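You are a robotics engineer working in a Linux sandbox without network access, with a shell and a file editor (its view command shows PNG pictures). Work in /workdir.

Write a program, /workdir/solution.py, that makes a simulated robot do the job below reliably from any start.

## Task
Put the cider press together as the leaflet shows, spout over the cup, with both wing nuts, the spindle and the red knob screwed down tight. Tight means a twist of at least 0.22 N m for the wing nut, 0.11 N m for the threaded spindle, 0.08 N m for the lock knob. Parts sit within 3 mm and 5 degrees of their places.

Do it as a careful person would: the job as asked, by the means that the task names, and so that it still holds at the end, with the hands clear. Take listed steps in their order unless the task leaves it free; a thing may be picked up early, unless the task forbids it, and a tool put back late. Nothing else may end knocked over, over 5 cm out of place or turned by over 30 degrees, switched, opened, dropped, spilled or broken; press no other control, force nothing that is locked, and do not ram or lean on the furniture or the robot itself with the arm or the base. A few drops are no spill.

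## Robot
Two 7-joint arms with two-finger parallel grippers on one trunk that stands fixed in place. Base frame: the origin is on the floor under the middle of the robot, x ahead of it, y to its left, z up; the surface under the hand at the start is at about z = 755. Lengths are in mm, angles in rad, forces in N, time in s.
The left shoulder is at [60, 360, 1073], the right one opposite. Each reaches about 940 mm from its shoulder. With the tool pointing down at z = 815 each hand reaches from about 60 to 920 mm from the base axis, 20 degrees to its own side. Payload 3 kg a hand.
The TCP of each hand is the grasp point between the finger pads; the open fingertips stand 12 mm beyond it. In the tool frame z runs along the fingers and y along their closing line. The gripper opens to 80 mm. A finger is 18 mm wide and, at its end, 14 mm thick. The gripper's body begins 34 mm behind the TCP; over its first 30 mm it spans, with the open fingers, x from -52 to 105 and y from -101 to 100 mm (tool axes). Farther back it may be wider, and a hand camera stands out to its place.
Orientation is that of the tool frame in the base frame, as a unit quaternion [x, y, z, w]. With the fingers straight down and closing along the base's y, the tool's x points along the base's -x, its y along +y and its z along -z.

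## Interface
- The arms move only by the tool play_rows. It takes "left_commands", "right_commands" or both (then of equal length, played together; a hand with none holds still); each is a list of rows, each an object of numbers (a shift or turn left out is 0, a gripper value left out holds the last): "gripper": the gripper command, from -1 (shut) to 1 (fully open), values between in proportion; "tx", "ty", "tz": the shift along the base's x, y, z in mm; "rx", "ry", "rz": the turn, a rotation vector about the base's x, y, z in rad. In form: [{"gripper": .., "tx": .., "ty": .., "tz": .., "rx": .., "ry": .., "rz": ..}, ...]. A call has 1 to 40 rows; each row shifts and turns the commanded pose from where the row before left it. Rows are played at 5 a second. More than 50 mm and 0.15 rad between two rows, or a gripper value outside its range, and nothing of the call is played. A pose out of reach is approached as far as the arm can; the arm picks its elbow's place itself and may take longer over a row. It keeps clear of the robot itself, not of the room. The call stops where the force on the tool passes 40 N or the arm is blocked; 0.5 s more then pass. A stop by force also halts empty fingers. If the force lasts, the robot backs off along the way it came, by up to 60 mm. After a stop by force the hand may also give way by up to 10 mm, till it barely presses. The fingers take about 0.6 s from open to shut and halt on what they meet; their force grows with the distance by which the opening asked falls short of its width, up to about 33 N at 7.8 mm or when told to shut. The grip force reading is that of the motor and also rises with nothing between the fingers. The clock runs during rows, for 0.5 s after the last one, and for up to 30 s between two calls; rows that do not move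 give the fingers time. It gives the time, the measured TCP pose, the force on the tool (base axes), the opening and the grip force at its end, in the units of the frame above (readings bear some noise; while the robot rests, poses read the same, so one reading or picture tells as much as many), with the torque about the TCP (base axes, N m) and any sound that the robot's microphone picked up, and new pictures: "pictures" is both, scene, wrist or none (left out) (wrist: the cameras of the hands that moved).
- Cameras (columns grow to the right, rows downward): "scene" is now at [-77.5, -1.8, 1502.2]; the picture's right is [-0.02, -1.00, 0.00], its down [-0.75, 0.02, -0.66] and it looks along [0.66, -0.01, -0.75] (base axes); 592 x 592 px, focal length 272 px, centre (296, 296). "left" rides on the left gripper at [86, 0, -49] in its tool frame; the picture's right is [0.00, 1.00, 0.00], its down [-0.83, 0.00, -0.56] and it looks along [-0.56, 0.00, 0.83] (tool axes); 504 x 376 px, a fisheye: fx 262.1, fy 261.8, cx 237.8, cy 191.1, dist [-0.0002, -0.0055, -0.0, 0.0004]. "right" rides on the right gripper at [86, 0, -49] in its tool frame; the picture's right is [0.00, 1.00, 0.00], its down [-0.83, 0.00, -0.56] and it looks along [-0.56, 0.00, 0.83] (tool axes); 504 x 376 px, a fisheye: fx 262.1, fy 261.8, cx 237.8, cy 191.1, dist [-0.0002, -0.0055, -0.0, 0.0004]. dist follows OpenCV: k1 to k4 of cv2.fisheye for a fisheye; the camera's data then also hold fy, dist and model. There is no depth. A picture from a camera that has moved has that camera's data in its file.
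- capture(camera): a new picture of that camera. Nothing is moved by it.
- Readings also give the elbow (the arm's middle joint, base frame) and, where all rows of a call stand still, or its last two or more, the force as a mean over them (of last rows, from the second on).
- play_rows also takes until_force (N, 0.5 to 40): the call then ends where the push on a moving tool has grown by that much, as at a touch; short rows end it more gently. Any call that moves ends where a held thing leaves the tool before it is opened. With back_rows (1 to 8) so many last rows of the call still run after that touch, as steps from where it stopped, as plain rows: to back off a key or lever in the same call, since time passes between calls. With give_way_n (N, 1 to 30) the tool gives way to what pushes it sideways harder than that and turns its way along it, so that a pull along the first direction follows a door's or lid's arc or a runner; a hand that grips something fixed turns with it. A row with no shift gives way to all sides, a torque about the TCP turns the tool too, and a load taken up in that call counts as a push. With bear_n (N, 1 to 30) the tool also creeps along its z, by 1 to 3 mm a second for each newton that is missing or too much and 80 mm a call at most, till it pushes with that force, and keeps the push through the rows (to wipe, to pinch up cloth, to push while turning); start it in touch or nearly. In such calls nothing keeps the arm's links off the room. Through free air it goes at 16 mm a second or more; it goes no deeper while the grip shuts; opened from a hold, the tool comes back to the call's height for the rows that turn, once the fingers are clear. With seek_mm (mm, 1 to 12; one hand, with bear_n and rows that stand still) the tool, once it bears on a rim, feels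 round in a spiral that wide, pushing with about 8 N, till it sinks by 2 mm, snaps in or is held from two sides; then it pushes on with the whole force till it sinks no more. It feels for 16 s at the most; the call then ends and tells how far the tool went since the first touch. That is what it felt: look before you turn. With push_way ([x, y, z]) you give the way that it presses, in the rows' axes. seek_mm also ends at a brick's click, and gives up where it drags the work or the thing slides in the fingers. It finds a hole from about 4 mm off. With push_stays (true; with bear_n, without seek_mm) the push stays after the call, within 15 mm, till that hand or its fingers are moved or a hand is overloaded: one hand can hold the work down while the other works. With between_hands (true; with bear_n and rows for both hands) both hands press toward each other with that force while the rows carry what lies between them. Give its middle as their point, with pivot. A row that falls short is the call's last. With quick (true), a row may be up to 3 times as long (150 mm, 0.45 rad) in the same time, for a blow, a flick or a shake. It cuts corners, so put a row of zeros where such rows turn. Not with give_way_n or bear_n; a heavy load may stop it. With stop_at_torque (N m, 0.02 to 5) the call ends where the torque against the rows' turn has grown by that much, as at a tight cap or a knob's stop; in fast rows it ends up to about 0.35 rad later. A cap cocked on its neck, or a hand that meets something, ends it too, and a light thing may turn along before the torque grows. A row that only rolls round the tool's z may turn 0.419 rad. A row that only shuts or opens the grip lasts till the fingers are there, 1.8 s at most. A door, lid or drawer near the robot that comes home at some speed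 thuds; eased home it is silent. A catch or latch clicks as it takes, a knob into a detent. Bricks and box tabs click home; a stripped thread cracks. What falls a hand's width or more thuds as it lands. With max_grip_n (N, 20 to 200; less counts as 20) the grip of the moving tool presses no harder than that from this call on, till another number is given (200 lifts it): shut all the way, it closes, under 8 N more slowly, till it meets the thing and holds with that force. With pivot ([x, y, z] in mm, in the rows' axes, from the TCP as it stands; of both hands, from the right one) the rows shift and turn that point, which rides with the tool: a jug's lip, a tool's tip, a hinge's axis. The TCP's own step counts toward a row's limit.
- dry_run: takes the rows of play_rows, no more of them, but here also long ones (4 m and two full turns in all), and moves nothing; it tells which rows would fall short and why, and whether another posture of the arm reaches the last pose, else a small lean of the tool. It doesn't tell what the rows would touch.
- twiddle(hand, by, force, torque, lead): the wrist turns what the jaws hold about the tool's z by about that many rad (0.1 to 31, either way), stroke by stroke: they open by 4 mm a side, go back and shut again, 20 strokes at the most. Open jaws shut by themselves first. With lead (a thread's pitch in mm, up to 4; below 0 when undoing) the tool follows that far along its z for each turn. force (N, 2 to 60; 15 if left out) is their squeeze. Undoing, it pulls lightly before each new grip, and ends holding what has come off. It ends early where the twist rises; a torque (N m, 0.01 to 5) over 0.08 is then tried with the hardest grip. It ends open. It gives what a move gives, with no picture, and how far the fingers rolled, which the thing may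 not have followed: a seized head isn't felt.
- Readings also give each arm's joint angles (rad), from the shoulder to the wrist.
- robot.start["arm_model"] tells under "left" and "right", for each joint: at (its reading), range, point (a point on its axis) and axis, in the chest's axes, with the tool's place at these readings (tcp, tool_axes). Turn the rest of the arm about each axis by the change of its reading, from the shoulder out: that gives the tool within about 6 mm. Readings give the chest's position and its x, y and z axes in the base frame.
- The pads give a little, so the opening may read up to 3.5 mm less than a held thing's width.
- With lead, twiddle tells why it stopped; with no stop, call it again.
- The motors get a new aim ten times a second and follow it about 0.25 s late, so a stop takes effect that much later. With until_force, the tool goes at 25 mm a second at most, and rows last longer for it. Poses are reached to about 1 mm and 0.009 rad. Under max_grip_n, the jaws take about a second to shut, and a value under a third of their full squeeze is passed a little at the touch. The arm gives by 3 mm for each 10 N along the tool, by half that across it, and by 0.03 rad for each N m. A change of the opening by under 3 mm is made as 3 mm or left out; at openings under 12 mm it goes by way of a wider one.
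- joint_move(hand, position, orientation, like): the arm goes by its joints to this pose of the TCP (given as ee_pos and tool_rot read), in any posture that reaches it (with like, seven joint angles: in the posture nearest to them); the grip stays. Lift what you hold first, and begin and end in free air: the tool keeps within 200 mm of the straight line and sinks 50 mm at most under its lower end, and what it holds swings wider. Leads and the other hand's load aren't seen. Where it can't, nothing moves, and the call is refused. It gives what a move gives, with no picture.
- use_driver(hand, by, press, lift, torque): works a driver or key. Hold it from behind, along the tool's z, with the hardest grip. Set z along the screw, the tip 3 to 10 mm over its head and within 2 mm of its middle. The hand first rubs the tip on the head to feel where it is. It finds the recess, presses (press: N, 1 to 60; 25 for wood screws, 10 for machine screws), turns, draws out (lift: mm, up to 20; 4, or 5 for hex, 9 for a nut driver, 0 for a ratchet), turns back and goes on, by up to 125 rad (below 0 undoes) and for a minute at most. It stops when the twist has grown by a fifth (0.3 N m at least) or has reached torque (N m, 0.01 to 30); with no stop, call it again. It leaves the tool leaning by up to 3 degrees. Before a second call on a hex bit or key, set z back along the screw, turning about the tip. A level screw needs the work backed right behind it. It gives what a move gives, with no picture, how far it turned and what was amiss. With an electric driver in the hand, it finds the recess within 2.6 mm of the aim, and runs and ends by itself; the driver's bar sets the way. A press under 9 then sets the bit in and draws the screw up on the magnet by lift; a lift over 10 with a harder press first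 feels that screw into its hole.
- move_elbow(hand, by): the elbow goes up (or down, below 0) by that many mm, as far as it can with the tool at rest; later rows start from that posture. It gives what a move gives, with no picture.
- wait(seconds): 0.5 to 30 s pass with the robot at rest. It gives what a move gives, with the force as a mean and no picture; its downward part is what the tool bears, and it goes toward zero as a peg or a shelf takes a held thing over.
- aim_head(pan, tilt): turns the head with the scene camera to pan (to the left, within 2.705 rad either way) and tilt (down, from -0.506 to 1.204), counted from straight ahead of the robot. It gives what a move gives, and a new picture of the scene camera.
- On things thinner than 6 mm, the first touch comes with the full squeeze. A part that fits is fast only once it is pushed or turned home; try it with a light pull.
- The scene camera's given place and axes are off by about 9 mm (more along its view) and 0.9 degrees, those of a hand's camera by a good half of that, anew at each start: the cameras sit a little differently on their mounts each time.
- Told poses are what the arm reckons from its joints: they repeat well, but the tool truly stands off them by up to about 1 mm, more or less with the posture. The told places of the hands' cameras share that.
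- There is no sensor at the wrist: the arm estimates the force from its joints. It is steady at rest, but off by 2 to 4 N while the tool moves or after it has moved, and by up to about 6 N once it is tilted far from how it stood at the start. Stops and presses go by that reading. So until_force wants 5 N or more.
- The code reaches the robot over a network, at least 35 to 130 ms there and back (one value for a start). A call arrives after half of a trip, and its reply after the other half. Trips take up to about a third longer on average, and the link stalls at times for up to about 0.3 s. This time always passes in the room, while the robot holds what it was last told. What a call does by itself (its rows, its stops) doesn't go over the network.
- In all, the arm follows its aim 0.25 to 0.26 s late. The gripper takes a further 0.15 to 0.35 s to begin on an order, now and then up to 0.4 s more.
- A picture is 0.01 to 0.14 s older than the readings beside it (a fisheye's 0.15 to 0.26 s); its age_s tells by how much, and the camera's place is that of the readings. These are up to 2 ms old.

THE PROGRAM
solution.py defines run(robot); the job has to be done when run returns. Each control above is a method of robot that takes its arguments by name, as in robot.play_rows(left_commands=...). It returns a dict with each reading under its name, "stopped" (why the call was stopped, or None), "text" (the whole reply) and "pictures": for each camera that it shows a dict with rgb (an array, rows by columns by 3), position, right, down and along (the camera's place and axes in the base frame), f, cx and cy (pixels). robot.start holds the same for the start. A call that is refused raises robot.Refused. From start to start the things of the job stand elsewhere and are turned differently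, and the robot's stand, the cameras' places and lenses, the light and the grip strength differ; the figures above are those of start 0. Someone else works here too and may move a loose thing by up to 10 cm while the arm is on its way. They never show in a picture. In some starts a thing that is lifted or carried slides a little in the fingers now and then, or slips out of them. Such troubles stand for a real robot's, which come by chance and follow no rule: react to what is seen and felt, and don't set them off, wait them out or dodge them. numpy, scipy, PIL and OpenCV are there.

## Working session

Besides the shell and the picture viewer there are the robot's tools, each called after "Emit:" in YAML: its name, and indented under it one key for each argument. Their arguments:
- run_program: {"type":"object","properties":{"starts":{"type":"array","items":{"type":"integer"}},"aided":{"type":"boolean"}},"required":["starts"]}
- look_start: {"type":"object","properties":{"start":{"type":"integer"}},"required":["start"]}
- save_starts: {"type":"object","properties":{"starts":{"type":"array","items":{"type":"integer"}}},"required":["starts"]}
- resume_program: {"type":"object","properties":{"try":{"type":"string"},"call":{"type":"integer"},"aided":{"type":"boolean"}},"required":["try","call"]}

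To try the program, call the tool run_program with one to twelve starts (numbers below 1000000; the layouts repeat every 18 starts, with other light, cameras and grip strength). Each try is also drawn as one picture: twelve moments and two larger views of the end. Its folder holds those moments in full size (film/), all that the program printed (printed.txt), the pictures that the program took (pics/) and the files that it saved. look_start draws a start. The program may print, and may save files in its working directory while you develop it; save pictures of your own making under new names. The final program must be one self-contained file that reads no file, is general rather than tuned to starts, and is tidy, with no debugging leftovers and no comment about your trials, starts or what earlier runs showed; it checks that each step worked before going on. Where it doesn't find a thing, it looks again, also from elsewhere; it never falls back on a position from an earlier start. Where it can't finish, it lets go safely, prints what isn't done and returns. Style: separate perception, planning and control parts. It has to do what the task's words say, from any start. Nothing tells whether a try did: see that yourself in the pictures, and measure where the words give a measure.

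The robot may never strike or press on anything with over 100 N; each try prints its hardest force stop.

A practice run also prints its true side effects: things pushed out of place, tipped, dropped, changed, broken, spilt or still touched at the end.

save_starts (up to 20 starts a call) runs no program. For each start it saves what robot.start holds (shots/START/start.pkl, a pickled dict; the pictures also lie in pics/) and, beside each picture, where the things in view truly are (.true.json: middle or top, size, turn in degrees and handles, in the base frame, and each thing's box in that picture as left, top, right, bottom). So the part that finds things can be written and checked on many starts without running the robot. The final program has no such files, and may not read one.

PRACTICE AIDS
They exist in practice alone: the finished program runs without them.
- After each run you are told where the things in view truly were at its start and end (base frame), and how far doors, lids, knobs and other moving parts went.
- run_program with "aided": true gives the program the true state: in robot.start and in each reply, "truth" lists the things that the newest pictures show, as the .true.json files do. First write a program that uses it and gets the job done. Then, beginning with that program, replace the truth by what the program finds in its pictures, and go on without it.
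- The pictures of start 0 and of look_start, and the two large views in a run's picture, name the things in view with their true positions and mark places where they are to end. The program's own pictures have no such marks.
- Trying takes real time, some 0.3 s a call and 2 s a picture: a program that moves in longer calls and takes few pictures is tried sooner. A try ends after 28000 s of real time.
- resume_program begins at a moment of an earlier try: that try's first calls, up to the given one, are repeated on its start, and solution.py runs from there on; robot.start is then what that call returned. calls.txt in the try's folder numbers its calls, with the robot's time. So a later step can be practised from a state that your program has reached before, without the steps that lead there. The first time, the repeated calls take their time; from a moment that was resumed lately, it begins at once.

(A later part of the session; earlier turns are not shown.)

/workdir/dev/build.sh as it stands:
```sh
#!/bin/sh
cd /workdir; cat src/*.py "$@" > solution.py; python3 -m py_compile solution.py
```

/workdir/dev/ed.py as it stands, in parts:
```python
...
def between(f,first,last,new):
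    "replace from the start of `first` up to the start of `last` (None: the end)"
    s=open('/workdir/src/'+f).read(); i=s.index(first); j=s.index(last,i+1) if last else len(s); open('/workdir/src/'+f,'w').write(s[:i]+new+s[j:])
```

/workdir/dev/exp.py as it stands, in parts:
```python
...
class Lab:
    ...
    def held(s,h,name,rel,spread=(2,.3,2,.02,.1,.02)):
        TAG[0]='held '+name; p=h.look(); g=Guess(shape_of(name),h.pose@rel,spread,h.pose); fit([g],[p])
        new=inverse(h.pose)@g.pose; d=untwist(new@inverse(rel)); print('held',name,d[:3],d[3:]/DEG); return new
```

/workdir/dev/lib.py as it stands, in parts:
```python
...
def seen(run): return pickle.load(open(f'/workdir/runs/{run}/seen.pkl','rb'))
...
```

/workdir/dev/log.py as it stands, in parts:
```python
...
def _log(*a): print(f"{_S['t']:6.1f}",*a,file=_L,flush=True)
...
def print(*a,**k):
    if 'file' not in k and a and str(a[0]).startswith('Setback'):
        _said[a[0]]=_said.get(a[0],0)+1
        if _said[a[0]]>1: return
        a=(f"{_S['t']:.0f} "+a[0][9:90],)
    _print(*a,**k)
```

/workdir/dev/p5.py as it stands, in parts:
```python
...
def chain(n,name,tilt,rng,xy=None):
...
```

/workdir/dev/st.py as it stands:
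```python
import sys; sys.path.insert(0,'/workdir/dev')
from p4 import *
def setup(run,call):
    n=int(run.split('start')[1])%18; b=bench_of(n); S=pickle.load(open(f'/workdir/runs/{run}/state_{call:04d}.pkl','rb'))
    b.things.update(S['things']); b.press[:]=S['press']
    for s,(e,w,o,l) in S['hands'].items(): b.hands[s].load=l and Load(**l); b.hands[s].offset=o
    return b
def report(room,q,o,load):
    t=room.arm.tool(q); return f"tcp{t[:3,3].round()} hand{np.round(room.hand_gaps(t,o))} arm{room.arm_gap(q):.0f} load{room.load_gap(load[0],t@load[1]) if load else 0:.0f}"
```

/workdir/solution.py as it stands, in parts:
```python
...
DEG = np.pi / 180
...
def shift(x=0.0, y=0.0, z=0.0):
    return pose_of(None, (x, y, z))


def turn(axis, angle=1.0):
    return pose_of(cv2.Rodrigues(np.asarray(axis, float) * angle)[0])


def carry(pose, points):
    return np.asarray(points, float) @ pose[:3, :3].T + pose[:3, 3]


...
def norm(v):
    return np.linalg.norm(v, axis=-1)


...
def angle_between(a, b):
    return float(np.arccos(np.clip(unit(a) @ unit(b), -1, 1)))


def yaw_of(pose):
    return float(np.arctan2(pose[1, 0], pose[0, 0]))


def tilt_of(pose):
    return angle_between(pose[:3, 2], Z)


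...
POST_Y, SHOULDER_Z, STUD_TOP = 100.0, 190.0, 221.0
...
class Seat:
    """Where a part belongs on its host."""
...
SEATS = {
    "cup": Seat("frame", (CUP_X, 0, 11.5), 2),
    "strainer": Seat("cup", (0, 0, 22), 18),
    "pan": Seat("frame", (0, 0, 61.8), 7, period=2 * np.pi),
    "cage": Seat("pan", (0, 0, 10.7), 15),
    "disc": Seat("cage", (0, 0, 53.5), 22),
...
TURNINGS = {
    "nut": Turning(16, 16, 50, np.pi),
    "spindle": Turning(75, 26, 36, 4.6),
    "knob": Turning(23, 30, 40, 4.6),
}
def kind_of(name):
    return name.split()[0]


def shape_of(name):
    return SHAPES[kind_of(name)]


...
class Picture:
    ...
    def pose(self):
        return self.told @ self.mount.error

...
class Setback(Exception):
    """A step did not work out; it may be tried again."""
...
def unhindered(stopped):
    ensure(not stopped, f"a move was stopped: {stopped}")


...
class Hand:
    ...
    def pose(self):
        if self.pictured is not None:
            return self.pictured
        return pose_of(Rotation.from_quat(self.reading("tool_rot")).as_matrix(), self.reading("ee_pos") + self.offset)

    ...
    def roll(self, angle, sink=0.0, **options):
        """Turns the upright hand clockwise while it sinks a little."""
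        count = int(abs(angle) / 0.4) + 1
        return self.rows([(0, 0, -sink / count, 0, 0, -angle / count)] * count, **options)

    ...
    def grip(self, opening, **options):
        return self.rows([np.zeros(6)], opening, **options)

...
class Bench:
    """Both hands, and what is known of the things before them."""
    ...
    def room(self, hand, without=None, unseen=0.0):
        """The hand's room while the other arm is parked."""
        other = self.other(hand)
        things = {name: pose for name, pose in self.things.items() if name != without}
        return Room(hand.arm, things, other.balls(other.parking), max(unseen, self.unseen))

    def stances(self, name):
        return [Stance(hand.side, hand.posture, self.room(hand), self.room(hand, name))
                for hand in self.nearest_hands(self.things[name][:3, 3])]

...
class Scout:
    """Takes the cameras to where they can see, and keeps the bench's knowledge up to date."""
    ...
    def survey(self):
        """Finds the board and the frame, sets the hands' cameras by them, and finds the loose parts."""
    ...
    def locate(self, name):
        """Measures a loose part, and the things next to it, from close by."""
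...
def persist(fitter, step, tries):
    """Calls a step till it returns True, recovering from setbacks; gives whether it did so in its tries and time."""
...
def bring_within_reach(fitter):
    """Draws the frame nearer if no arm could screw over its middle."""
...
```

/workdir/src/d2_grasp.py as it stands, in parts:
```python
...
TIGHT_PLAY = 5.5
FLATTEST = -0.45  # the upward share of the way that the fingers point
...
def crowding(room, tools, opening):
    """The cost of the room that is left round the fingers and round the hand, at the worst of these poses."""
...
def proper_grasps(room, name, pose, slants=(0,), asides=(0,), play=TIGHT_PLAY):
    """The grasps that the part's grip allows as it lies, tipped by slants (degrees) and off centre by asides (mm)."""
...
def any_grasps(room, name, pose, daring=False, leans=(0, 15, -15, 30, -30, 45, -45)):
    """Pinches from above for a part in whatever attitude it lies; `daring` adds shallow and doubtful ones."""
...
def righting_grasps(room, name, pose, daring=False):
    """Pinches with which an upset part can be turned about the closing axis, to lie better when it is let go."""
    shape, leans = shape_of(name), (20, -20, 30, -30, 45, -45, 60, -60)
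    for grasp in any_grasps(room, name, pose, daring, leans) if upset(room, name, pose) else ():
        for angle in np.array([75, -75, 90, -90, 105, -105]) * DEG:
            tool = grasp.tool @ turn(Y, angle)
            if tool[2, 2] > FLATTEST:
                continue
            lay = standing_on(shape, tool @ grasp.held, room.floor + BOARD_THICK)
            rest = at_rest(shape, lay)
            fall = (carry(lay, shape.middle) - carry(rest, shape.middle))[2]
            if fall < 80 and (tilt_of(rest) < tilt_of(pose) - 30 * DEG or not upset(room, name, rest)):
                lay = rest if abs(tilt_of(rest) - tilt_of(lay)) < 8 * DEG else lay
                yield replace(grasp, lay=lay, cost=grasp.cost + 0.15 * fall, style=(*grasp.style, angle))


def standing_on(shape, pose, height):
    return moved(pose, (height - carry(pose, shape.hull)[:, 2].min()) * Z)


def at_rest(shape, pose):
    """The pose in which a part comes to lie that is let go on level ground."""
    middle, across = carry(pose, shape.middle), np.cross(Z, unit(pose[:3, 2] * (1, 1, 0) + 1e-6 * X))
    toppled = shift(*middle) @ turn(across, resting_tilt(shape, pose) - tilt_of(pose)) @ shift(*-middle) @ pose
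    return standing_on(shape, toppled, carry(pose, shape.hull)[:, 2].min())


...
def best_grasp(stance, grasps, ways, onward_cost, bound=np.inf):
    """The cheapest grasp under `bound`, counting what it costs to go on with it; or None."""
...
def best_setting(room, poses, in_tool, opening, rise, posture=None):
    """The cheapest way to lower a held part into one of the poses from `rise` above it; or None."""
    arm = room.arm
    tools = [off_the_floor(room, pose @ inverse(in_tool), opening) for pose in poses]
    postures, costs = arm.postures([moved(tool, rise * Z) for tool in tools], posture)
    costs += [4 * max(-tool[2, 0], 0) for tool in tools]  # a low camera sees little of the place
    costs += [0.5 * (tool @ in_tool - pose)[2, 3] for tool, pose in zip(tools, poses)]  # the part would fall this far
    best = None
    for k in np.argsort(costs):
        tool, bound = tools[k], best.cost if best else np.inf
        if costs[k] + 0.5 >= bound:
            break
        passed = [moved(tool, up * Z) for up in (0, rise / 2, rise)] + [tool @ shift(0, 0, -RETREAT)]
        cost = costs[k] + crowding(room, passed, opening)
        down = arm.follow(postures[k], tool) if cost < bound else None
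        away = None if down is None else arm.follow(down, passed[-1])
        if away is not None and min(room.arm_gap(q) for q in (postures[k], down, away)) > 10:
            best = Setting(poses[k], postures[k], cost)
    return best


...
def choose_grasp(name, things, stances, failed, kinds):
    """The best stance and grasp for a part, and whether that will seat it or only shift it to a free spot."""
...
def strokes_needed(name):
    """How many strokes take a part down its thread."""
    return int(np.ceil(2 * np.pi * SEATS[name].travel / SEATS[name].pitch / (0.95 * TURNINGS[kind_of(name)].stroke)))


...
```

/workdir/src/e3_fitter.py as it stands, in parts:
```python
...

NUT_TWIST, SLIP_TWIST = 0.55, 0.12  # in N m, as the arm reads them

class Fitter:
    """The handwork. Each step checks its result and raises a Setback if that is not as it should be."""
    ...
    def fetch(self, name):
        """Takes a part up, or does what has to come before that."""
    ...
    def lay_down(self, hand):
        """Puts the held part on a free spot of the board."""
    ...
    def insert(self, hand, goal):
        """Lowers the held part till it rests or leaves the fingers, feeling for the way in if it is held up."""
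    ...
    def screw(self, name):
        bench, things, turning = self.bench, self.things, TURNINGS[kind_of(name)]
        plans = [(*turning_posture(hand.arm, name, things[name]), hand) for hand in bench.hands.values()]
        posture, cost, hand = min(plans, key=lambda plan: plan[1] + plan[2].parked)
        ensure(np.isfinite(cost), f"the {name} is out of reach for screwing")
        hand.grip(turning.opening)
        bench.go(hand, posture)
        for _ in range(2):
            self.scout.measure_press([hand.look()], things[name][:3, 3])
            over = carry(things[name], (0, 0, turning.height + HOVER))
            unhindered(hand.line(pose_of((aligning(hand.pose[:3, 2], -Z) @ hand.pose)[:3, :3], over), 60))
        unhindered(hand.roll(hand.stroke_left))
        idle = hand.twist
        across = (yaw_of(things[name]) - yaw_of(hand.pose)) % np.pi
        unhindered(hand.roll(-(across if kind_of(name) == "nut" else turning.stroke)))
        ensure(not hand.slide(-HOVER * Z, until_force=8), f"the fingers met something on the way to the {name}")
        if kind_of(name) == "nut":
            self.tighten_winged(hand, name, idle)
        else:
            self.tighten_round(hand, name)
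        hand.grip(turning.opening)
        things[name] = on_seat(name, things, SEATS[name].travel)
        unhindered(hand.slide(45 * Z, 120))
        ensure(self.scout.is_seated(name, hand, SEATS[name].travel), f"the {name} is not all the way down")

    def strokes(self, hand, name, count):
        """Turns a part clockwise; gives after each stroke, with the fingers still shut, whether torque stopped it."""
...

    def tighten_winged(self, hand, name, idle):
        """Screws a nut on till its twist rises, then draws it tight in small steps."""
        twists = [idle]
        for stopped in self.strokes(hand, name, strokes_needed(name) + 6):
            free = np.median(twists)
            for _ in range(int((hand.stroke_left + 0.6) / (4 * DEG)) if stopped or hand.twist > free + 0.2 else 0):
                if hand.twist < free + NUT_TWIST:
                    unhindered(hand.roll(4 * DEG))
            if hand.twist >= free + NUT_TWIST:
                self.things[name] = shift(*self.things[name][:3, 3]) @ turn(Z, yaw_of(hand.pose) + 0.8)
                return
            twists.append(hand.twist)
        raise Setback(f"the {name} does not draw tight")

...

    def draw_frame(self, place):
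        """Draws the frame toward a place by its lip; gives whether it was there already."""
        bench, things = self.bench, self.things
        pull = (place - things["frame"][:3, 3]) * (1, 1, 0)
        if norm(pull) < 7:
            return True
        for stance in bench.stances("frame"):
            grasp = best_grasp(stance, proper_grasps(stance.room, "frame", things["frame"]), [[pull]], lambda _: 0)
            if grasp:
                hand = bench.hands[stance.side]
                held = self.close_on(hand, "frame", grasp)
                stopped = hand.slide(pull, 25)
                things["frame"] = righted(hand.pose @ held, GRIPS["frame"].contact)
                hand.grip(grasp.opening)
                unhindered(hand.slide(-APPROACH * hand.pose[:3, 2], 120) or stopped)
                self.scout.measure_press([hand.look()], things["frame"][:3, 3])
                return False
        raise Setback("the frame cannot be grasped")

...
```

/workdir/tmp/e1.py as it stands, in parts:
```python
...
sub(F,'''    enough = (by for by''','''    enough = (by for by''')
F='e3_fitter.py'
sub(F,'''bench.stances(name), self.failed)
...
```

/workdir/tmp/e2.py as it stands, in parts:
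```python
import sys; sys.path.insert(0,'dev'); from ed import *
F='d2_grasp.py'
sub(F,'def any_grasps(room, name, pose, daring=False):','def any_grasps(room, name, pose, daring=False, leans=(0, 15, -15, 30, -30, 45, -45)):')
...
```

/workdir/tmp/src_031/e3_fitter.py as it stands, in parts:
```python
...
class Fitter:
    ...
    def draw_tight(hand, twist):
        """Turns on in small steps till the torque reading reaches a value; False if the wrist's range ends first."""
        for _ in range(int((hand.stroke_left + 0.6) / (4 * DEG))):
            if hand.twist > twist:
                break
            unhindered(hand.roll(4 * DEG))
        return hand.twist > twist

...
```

```bash
cd /workdir; cat > tmp/e3.py <<'E'
import sys; sys.path.insert(0,'dev'); from ed import *
F='e3_fitter.py'
sub(F,'NUT_TWIST, SLIP_TWIST = 0.55, 0.12  # in N m','NUT_TWIST, ROUND_TWIST, SLIP_TWIST = 0.55, 0.35, 0.06  # in N m')
sub(F,'self.tighten_round(hand, name)','self.tighten_round(hand, name, idle)')
between(F,'    def tighten_winged(','    def draw_frame(','''    def draw_tight(self, hand, enough, most):
        """Turns on in small steps, by `most` at most, till the twist is enough; gives the twists that were read.

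        A stroke that is stopped swings back and loosens the part again, so these steps have to come last.
        """
        twists = [hand.twist]
        while twists[-1] < enough and len(twists) * 4 * DEG < most and hand.stroke_left > -0.53:
            unhindered(hand.roll(4 * DEG))
            twists.append(hand.twist)
        return twists

    def tighten_winged(self, hand, name, idle):
        """Screws a nut on till its twist rises, then draws it tight."""
        twists = [idle]
        for stopped in self.strokes(hand, name, strokes_needed(name) + 6):
            free = np.median(twists)
            if stopped or hand.twist > free + 0.2:
                self.draw_tight(hand, free + NUT_TWIST, 1.3 * np.pi)
            if hand.twist >= free + NUT_TWIST:
                self.things[name] = shift(*self.things[name][:3, 3]) @ turn(Z, yaw_of(hand.pose) + 0.8)
                return
            twists.append(hand.twist)
        raise Setback(f"the {name} does not draw tight")

    def tighten_round(self, hand, name, idle):
        """Screws a round part down its whole thread and draws it tight, or on till the pads slip on it.

        A weak grip may slip at a twist too small to be told; the spare strokes and the look after them then decide.
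        """
        needed = strokes_needed(name)
        for k, stopped in enumerate(self.strokes(hand, name, needed + 4)):
            if stopped or k >= needed:
                twists = self.draw_tight(hand, idle + ROUND_TWIST, 70 * DEG)
                hand.grip(TURNINGS[kind_of(name)].opening)
                if twists[-1] > hand.twist + 0.7 * ROUND_TWIST or np.mean(twists[-6:]) > hand.twist + SLIP_TWIST:
                    return

''')
F='d2_grasp.py'
sub(F,'''        for angle in np.array([75, -75, 90, -90, 105, -105]) * DEG:
''','''        if not np.isfinite(crowding(room, [grasp.tool], grasp.width + TIGHT_PLAY)):
            continue
        for angle in np.array([75, -75, 90, -90, 105, -105]) * DEG:
''')
sub(F,'''        best = None
        for stance in stances:
            grasp = best_grasp(''','''        best = None
        for stance in (stance for stance in stances if norm(pose[:3, 3] - stance.room.arm.shoulder) < 1080):
            grasp = best_grasp(''')
E
python3 tmp/e3.py
cat > tmp/x2.py <<'E'

import os
REAL=1900
_N=int(os.getcwd().split('start')[-1].split('/')[0]) if 'start' in os.getcwd() else -1
UPS={'side':(1,0,0),'end':(0,1,0),'down':(0,0,-1)}
def _off(name,pose,want):
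    if isinstance(want,str): return min(angle_between(pose[2,:3],np.array(UPS[want])*s) for s in ((1,) if want=='down' else (1,-1)))
    return abs(tilt_of(pose)-want*DEG)
def _upsetter(want):
    def gen(room,name,pose):
        shape=shape_of(name)
        for g in itertools.chain(proper_grasps(room,name,pose),any_grasps(room,name,pose,False,(20,-20,30,-30,45,-45,60,-60))):
            if not np.isfinite(crowding(room,[g.tool],g.width+TIGHT_PLAY)): continue
            for a in np.array([75,-75,90,-90,105,-105])*DEG:
                tool=g.tool@turn(Y,a)
                if tool[2,2]>FLATTEST: continue
                lay=standing_on(shape,tool@g.held,room.floor+12); rest=at_rest(shape,lay); fall=(carry(lay,shape.middle)-carry(rest,shape.middle))[2]
                if fall<50 and _off(name,rest,want)<12*DEG:
                    yield replace(g,lay=rest if abs(tilt_of(rest)-tilt_of(lay))<8*DEG else lay,cost=g.cost+.15*fall,style=(*g.style,a,0,0))
    return gen
def _upset(fitter,name,wants):
    global USUAL
    keep=USUAL; handy=Fitter.handy; Fitter.handy=lambda *a:True
    def step(want):
        if fitter.bench.holder: fitter.lay_down(fitter.bench.holder); return False
        fitter.scout.locate(name)
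        if _off(name,fitter.things[name],want)<15*DEG: return True
        fitter.fetch(name); return False
    for want in wants:
        USUAL=((_upsetter(want),False),(proper_grasps,False),(any_grasps,False))
        ok=persist(fitter,partial(step,want),7); _log('UPSET',name,want,ok); print('upset',name,want,ok,round(_S['t']))
        if not ok: break
    USUAL=keep; Fitter.handy=handy
TOP=['beam','spindle','wheel','knob']
PLANS={19:TOP,29:TOP,27:TOP,20:TOP,31:['pan',('cage',[90]),'cage'],25:['pan',('cage',[90]),'cage'],23:[('knob',[90,175]),'knob'],32:[('knob',[90,175]),'knob'],
  21:[('beam',['end','down']),'beam'],24:[('beam',['end','side']),'beam'],18:['pan','cage',('disc',[133]),'disc'],28:[('cup',[90,180]),'cup']}
def _run(robot):
    bench=Bench(robot); scout=Scout(bench); fitter=Fitter(bench,scout)
    if _N in(23,32): SEATS['knob']=Seat('frame',(0,-POST_Y,STUD_TOP-1.5),2)
    persist(fitter,lambda:scout.survey() or True,3); bring_within_reach(fitter)
    for item in PLANS[_N]:
        if isinstance(item,tuple): _upset(fitter,*item)
        else:
            ok=persist(fitter,partial(advance,fitter,item),24); print(item,ok,round(_S['t']))
            if not ok: break
    persist(fitter,partial(stand_back,fitter),4)
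E
sh dev/build.sh; python3 dev/lint.py solution.py | grep -v "unused local"; awk 'length>120{print FILENAME": "FNR": "length}' src/*.py; grep -n "stroke_end\|clockwise" src/d1_arm.py
cat > tmp/k4.py <<'E'
import sys; sys.path.insert(0,'/workdir/dev')
from st import *
b=setup('037_start27',890); T=b.things
E_=pickle.load(open('runs/037_start27/seen.pkl','rb')); T['knob']=E_[217]['pose']
t0=time.time(); c=choose_grasp('knob',T,b.stances('knob'),[],USUAL); print(c and (c[0].side,c[1].style,c[1].cost,c[2],c[1].tool[:3,2],c[1].held[:3,3]),time.time()-t0)
E
python3 tmp/k4.py; cat runs/037_start19/../../runs/037_start19/printed.txt | head -2; ls runs/037_start19 | grep -v "snap\|state\|plan"
```

```text
unknown attrs set()
26:        self.clockwise = np.sign(self.axes[6] @ self.tool_at[:3, 2])  # the last joint's sense when it screws down
27:        self.stroke_end = (self.high if self.clockwise > 0 else self.low)[6] - 0.7 * self.clockwise
('right', (-10, 1, 0), np.float64(15.368451284620626), True, array([-0.06,  0.37, -0.93]), array([ 0.41,  0.  , 24.34])) 29.96921992301941
1003 the spindle does not draw tight.
The press is put together.
calls.txt
film
film.png
log.txt
pics
printed.txt
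seen.pkl
solution.py
```

```bash
cd /workdir; cat tmp/x2.py; wc -l src/*.py; ls runs | tail -5
```

```text
import os
REAL=1900
_N=int(os.getcwd().split('start')[-1].split('/')[0]) if 'start' in os.getcwd() else -1
UPS={'side':(1,0,0),'end':(0,1,0),'down':(0,0,-1)}
def _off(name,pose,want):
    if isinstance(want,str): return min(angle_between(pose[2,:3],np.array(UPS[want])*s) for s in ((1,) if want=='down' else (1,-1)))
    return abs(tilt_of(pose)-want*DEG)
def _upsetter(want):
    def gen(room,name,pose):
        shape=shape_of(name)
        for g in itertools.chain(proper_grasps(room,name,pose),any_grasps(room,name,pose,False,(20,-20,30,-30,45,-45,60,-60))):
            if not np.isfinite(crowding(room,[g.tool],g.width+TIGHT_PLAY)): continue
            for a in np.array([75,-75,90,-90,105,-105])*DEG:
                tool=g.tool@turn(Y,a)
                if tool[2,2]>FLATTEST: continue
                lay=standing_on(shape,tool@g.held,room.floor+12); rest=at_rest(shape,lay); fall=(carry(lay,shape.middle)-carry(rest,shape.middle))[2]
                if fall<50 and _off(name,rest,want)<12*DEG:
                    yield replace(g,lay=rest if abs(tilt_of(rest)-tilt_of(lay))<8*DEG else lay,cost=g.cost+.15*fall,style=(*g.style,a,0,0))
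    return gen
def _upset(fitter,name,wants):
    global USUAL
    keep=USUAL; handy=Fitter.handy; Fitter.handy=lambda *a:True
    def step(want):
        if fitter.bench.holder: fitter.lay_down(fitter.bench.holder); return False
        fitter.scout.locate(name)
        if _off(name,fitter.things[name],want)<15*DEG: return True
        fitter.fetch(name); return False
    for want in wants:
        USUAL=((_upsetter(want),False),(proper_grasps,False),(any_grasps,False))
        ok=persist(fitter,partial(step,want),7); _log('UPSET',name,want,ok); print('upset',name,want,ok,round(_S['t']))
        if not ok: break
    USUAL=keep; Fitter.handy=handy
TOP=['beam','spindle','wheel','knob']
PLANS={19:TOP,29:TOP,27:TOP,20:TOP,31:['pan',('cage',[90]),'cage'],25:['pan',('cage',[90]),'cage'],23:[('knob',[90,175]),'knob'],32:[('knob',[90,175]),'knob'],
  21:[('beam',['end','down']),'beam'],24:[('beam',['end','side']),'beam'],18:['pan','cage',('disc',[133]),'disc'],28:[('cup',[90,180]),'cup']}
def _run(robot):
    bench=Bench(robot); scout=Scout(bench); fitter=Fitter(bench,scout)
    if _N in(23,32): SEATS['knob']=Seat('frame',(0,-POST_Y,STUD_TOP-1.5),2)
    persist(fitter,lambda:scout.survey() or True,3); bring_within_reach(fitter)
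    for item in PLANS[_N]:
        if isinstance(item,tuple): _upset(fitter,*item)
        else:
            ok=persist(fitter,partial(advance,fitter,item),24); print(item,ok,round(_S['t']))
            if not ok: break
    persist(fitter,partial(stand_back,fitter),4)
   190 src/a_geometry.py
   196 src/b_models.py
    58 src/c0_colour.py
   233 src/c1_fit.py
    42 src/c2_board.py
   350 src/c3_search.py
   287 src/d1_arm.py
   437 src/d2_grasp.py
   161 src/e1_hand.py
   225 src/e2_bench.py
   326 src/e3_fitter.py
    88 src/f_job.py
  2593 total
037_start27
037_start28
037_start29
037_start31
037_start32
```

```bash
cd /workdir; cp solution.py tmp/solution_clean_1300.py; sh dev/build.sh dev/log.py tmp/x2.py; python3 -c "import ast;ast.parse(open('solution.py').read())"; cat dev/log.py | head -80
```

```text
# ---------------- dev logging
import pickle, time, traceback, copy
np.set_printoptions(precision=1,suppress=True,linewidth=200)
_L=open('log.txt','w'); _S=dict(n=0,pic=0,t=0.0,truth={},link=None,bench=None); _SEEN=[]
def _log(*a): print(f"{_S['t']:6.1f}",*a,file=_L,flush=True)
_call=Link.call
def _logged(self,control,**a):
    _S['n']+=1; _S['link']=self
    _S.setdefault('t0',time.time()); _S.setdefault('n0',_S['n'])
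    if time.time()-_S['t0']>globals().get('REAL',3300) or _S['n']-_S['n0']>1600: raise RuntimeError('watchdog')
    try: r=_call(self,control,**a)
    except Setback as e: _log(f"  #{_S['n']} REFUSED {control} {e}"); _S['n']-=1; raise
    R=self.readings; _S['t']=R['time_s']
    if r.get('truth'): _S['truth']=r['truth']
    if control=='capture': return r
    if control!='wait':
        skip=('_ee_pos','_tool_rot','_wrist','_opening','_finger','_joint angles','_elbow','chest','head pan','time_s','joints allow')
        extra=[l for l in r['text'].split('\n') if l.strip() and not any(s in l.split(':')[0] for s in skip)]
        h=a.get('hand') or ('left' if 'left_commands' in a else 'right')
        o={k:v for k,v in a.items() if k in('until_force','seek_mm','stop_at_torque','bear_n','give_way_n')}
        rows=a.get(h+'_commands') or []; tot=np.array([sum(x.get(k,0) for x in rows) for k in('tx','ty','tz')]); rot=np.array([sum(x.get(k,0) for x in rows) for k in('rx','ry','rz')])/DEG
        _log(f"  #{_S['n']} {control[:4]} {h[0]}",*([tot] if tot.any() else []),*(['R',rot] if abs(rot).max()>.5 else []),*o,f"-> {np.array(R[h+'_ee_pos'])} F{np.array(R[h+'_wrist_force'])} Tz{R[h+'_wrist_torque'][2]} o{R[h+'_opening']} q7={R[h+'_joint angles'][6]:.2f}",*([f"Q{R[h+'_joint angles']}"] if control=='joint_move' else []),*[e[:150] for e in extra])
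    return r
Link.call=_logged
_look=Hand.look
def _look2(self):
    p=_look(self); p.n=_S['pic']; _S['pic']+=1; d=self.link.readings['pictures'][self.side]
    pickle.dump(dict(pic=d,side=self.side,opening=p.opening,truth=_S['truth'],call=_S['n'],t=_S['t']),open(f'snap_{p.n:03d}.pkl','wb')); return p
Hand.look=_look2
_TN={'cup':'juice cup','beam':'cross beam','frame':'press frame'}
def _err(name,pose):
    k=kind_of(name); c=carry(pose,SHAPES[k].middle); ts=[t for t in _S['truth'] or [] if _TN.get(k,k) in t['name']]
    if not ts: return ''
    t=min(ts,key=lambda t:norm(t['centre']-c)); return f"err{c-t['centre']} tilt{t['tilt']}"
def _wrap(fn,label,parse):
    def w(*a,**k):
        t0=time.process_time(); name,pics,things=parse(a); before=dict(things); m=fn(*a,**k)
        _SEEN.append(dict(label=label,name=name,pics=[p.n for p in pics],pose=m and m.pose,things=before,mounts=[(p.mount.error,p.mount.white) for p in pics],t=_S['t'],args=[x for x in a if isinstance(x,(np.ndarray,tuple))],members=list(_S['bench'].press)))
        pickle.dump(_SEEN,open('seen.pkl','wb'))
        _log(f"[{len(_SEEN)-1}] {label} {name} p{[p.n for p in pics]}",'NONE' if m is None else f"{carry(m.pose,shape_of(name).middle)} y{yaw_of(m.pose)/DEG:.1f} t{tilt_of(m.pose)/DEG:.1f} c{m.colour:.1f} e{m.edges:.2f} s{m.seen:.1f} {_err(name,m.pose)}",f'{time.process_time()-t0:.1f}s')
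        return m
    return w
find_part=_wrap(find_part,'find',lambda a:a[:3]); track=_wrap(track,'track',lambda a:a[:3])
track_press=_wrap(track_press,'press',lambda a:('frame',a[0],a[1])); find_held=_wrap(find_held,'held',lambda a:(a[0],[a[1]],a[2]))
_cg=choose_grasp
def choose_grasp(name,things,stances,failed,kinds):
    if kinds is DIRECT: return _cg(name,things,stances,failed,kinds)
    t0=time.process_time(); c=_cg(name,things,stances,failed,kinds)
    _log('GRASP',name,c and f"{c[0].side} seat={c[2]} cost{c[1].cost:.1f} {np.round(c[1].style,1)} w{c[1].width:.1f} o{c[1].opening:.1f} out{np.round(c[1].way_out).tolist()}",f'{time.process_time()-t0:.1f}s')
    pickle.dump((name,dict(things),{s.side:s.posture for s in stances}),open(f"plan_{name.replace(' ','')}.pkl",'wb')); return c
def _step(cls,name):
    fn=getattr(cls,name)
    def w(self,*a,**k):
        arg=[x if isinstance(x,str) else (x.load.name if x.load else x.side) for x in a if isinstance(x,(str,Hand))]
        if name in('fetch','seat','screw','lay_down','draw_frame','recover'):
            b=self.bench; pickle.dump(dict(things=dict(b.things),press=list(b.press),hands={s:(h.mount.error,h.mount.white,h.offset,h.load and dict(h.load.__dict__)) for s,h in b.hands.items()}),open(f"state_{_S['n']:04d}.pkl",'wb'))
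        _log('==',name,*arg,f"(call {_S['n']})")
        try: r=fn(self,*a,**k)
        except Setback as e:
            if not hasattr(e,'told'): e.told=1; _log('SETBACK',e)
            raise
        if name in('misfit',): _log('   misfit %.1f mm %.1f deg'%(r[0],r[1]/DEG))
        if name=='aim': _log('   aim',(r-a[0].pose)[:3,3],rotation_between(a[0].pose,r)/DEG,'held',a[0].load.held[:3,3],a[0].load.held[:3,2]*100)
        return r
    setattr(cls,name,w)
for _n in('drag','fetch','seat','screw','lay_down','draw_frame','recover','aim','insert','tighten_winged','tighten_round','peek'): _step(Fitter,_n)
for _n in('survey','misfit'): _step(Scout,_n)
_binit=Bench.__init__
def _binit2(self,robot): _binit(self,robot); _S['bench']=self
Bench.__init__=_binit2
_run=run
def run(robot):
    t0=time.time()
    try: _run(robot)
    except Exception: print(traceback.format_exc()[-350:]); _log(traceback.format_exc())
    print('sim %.0f real %.0f cpu %.0f'%(_S['t'],time.time()-t0,time.process_time()))
_said={}
_print=print
```

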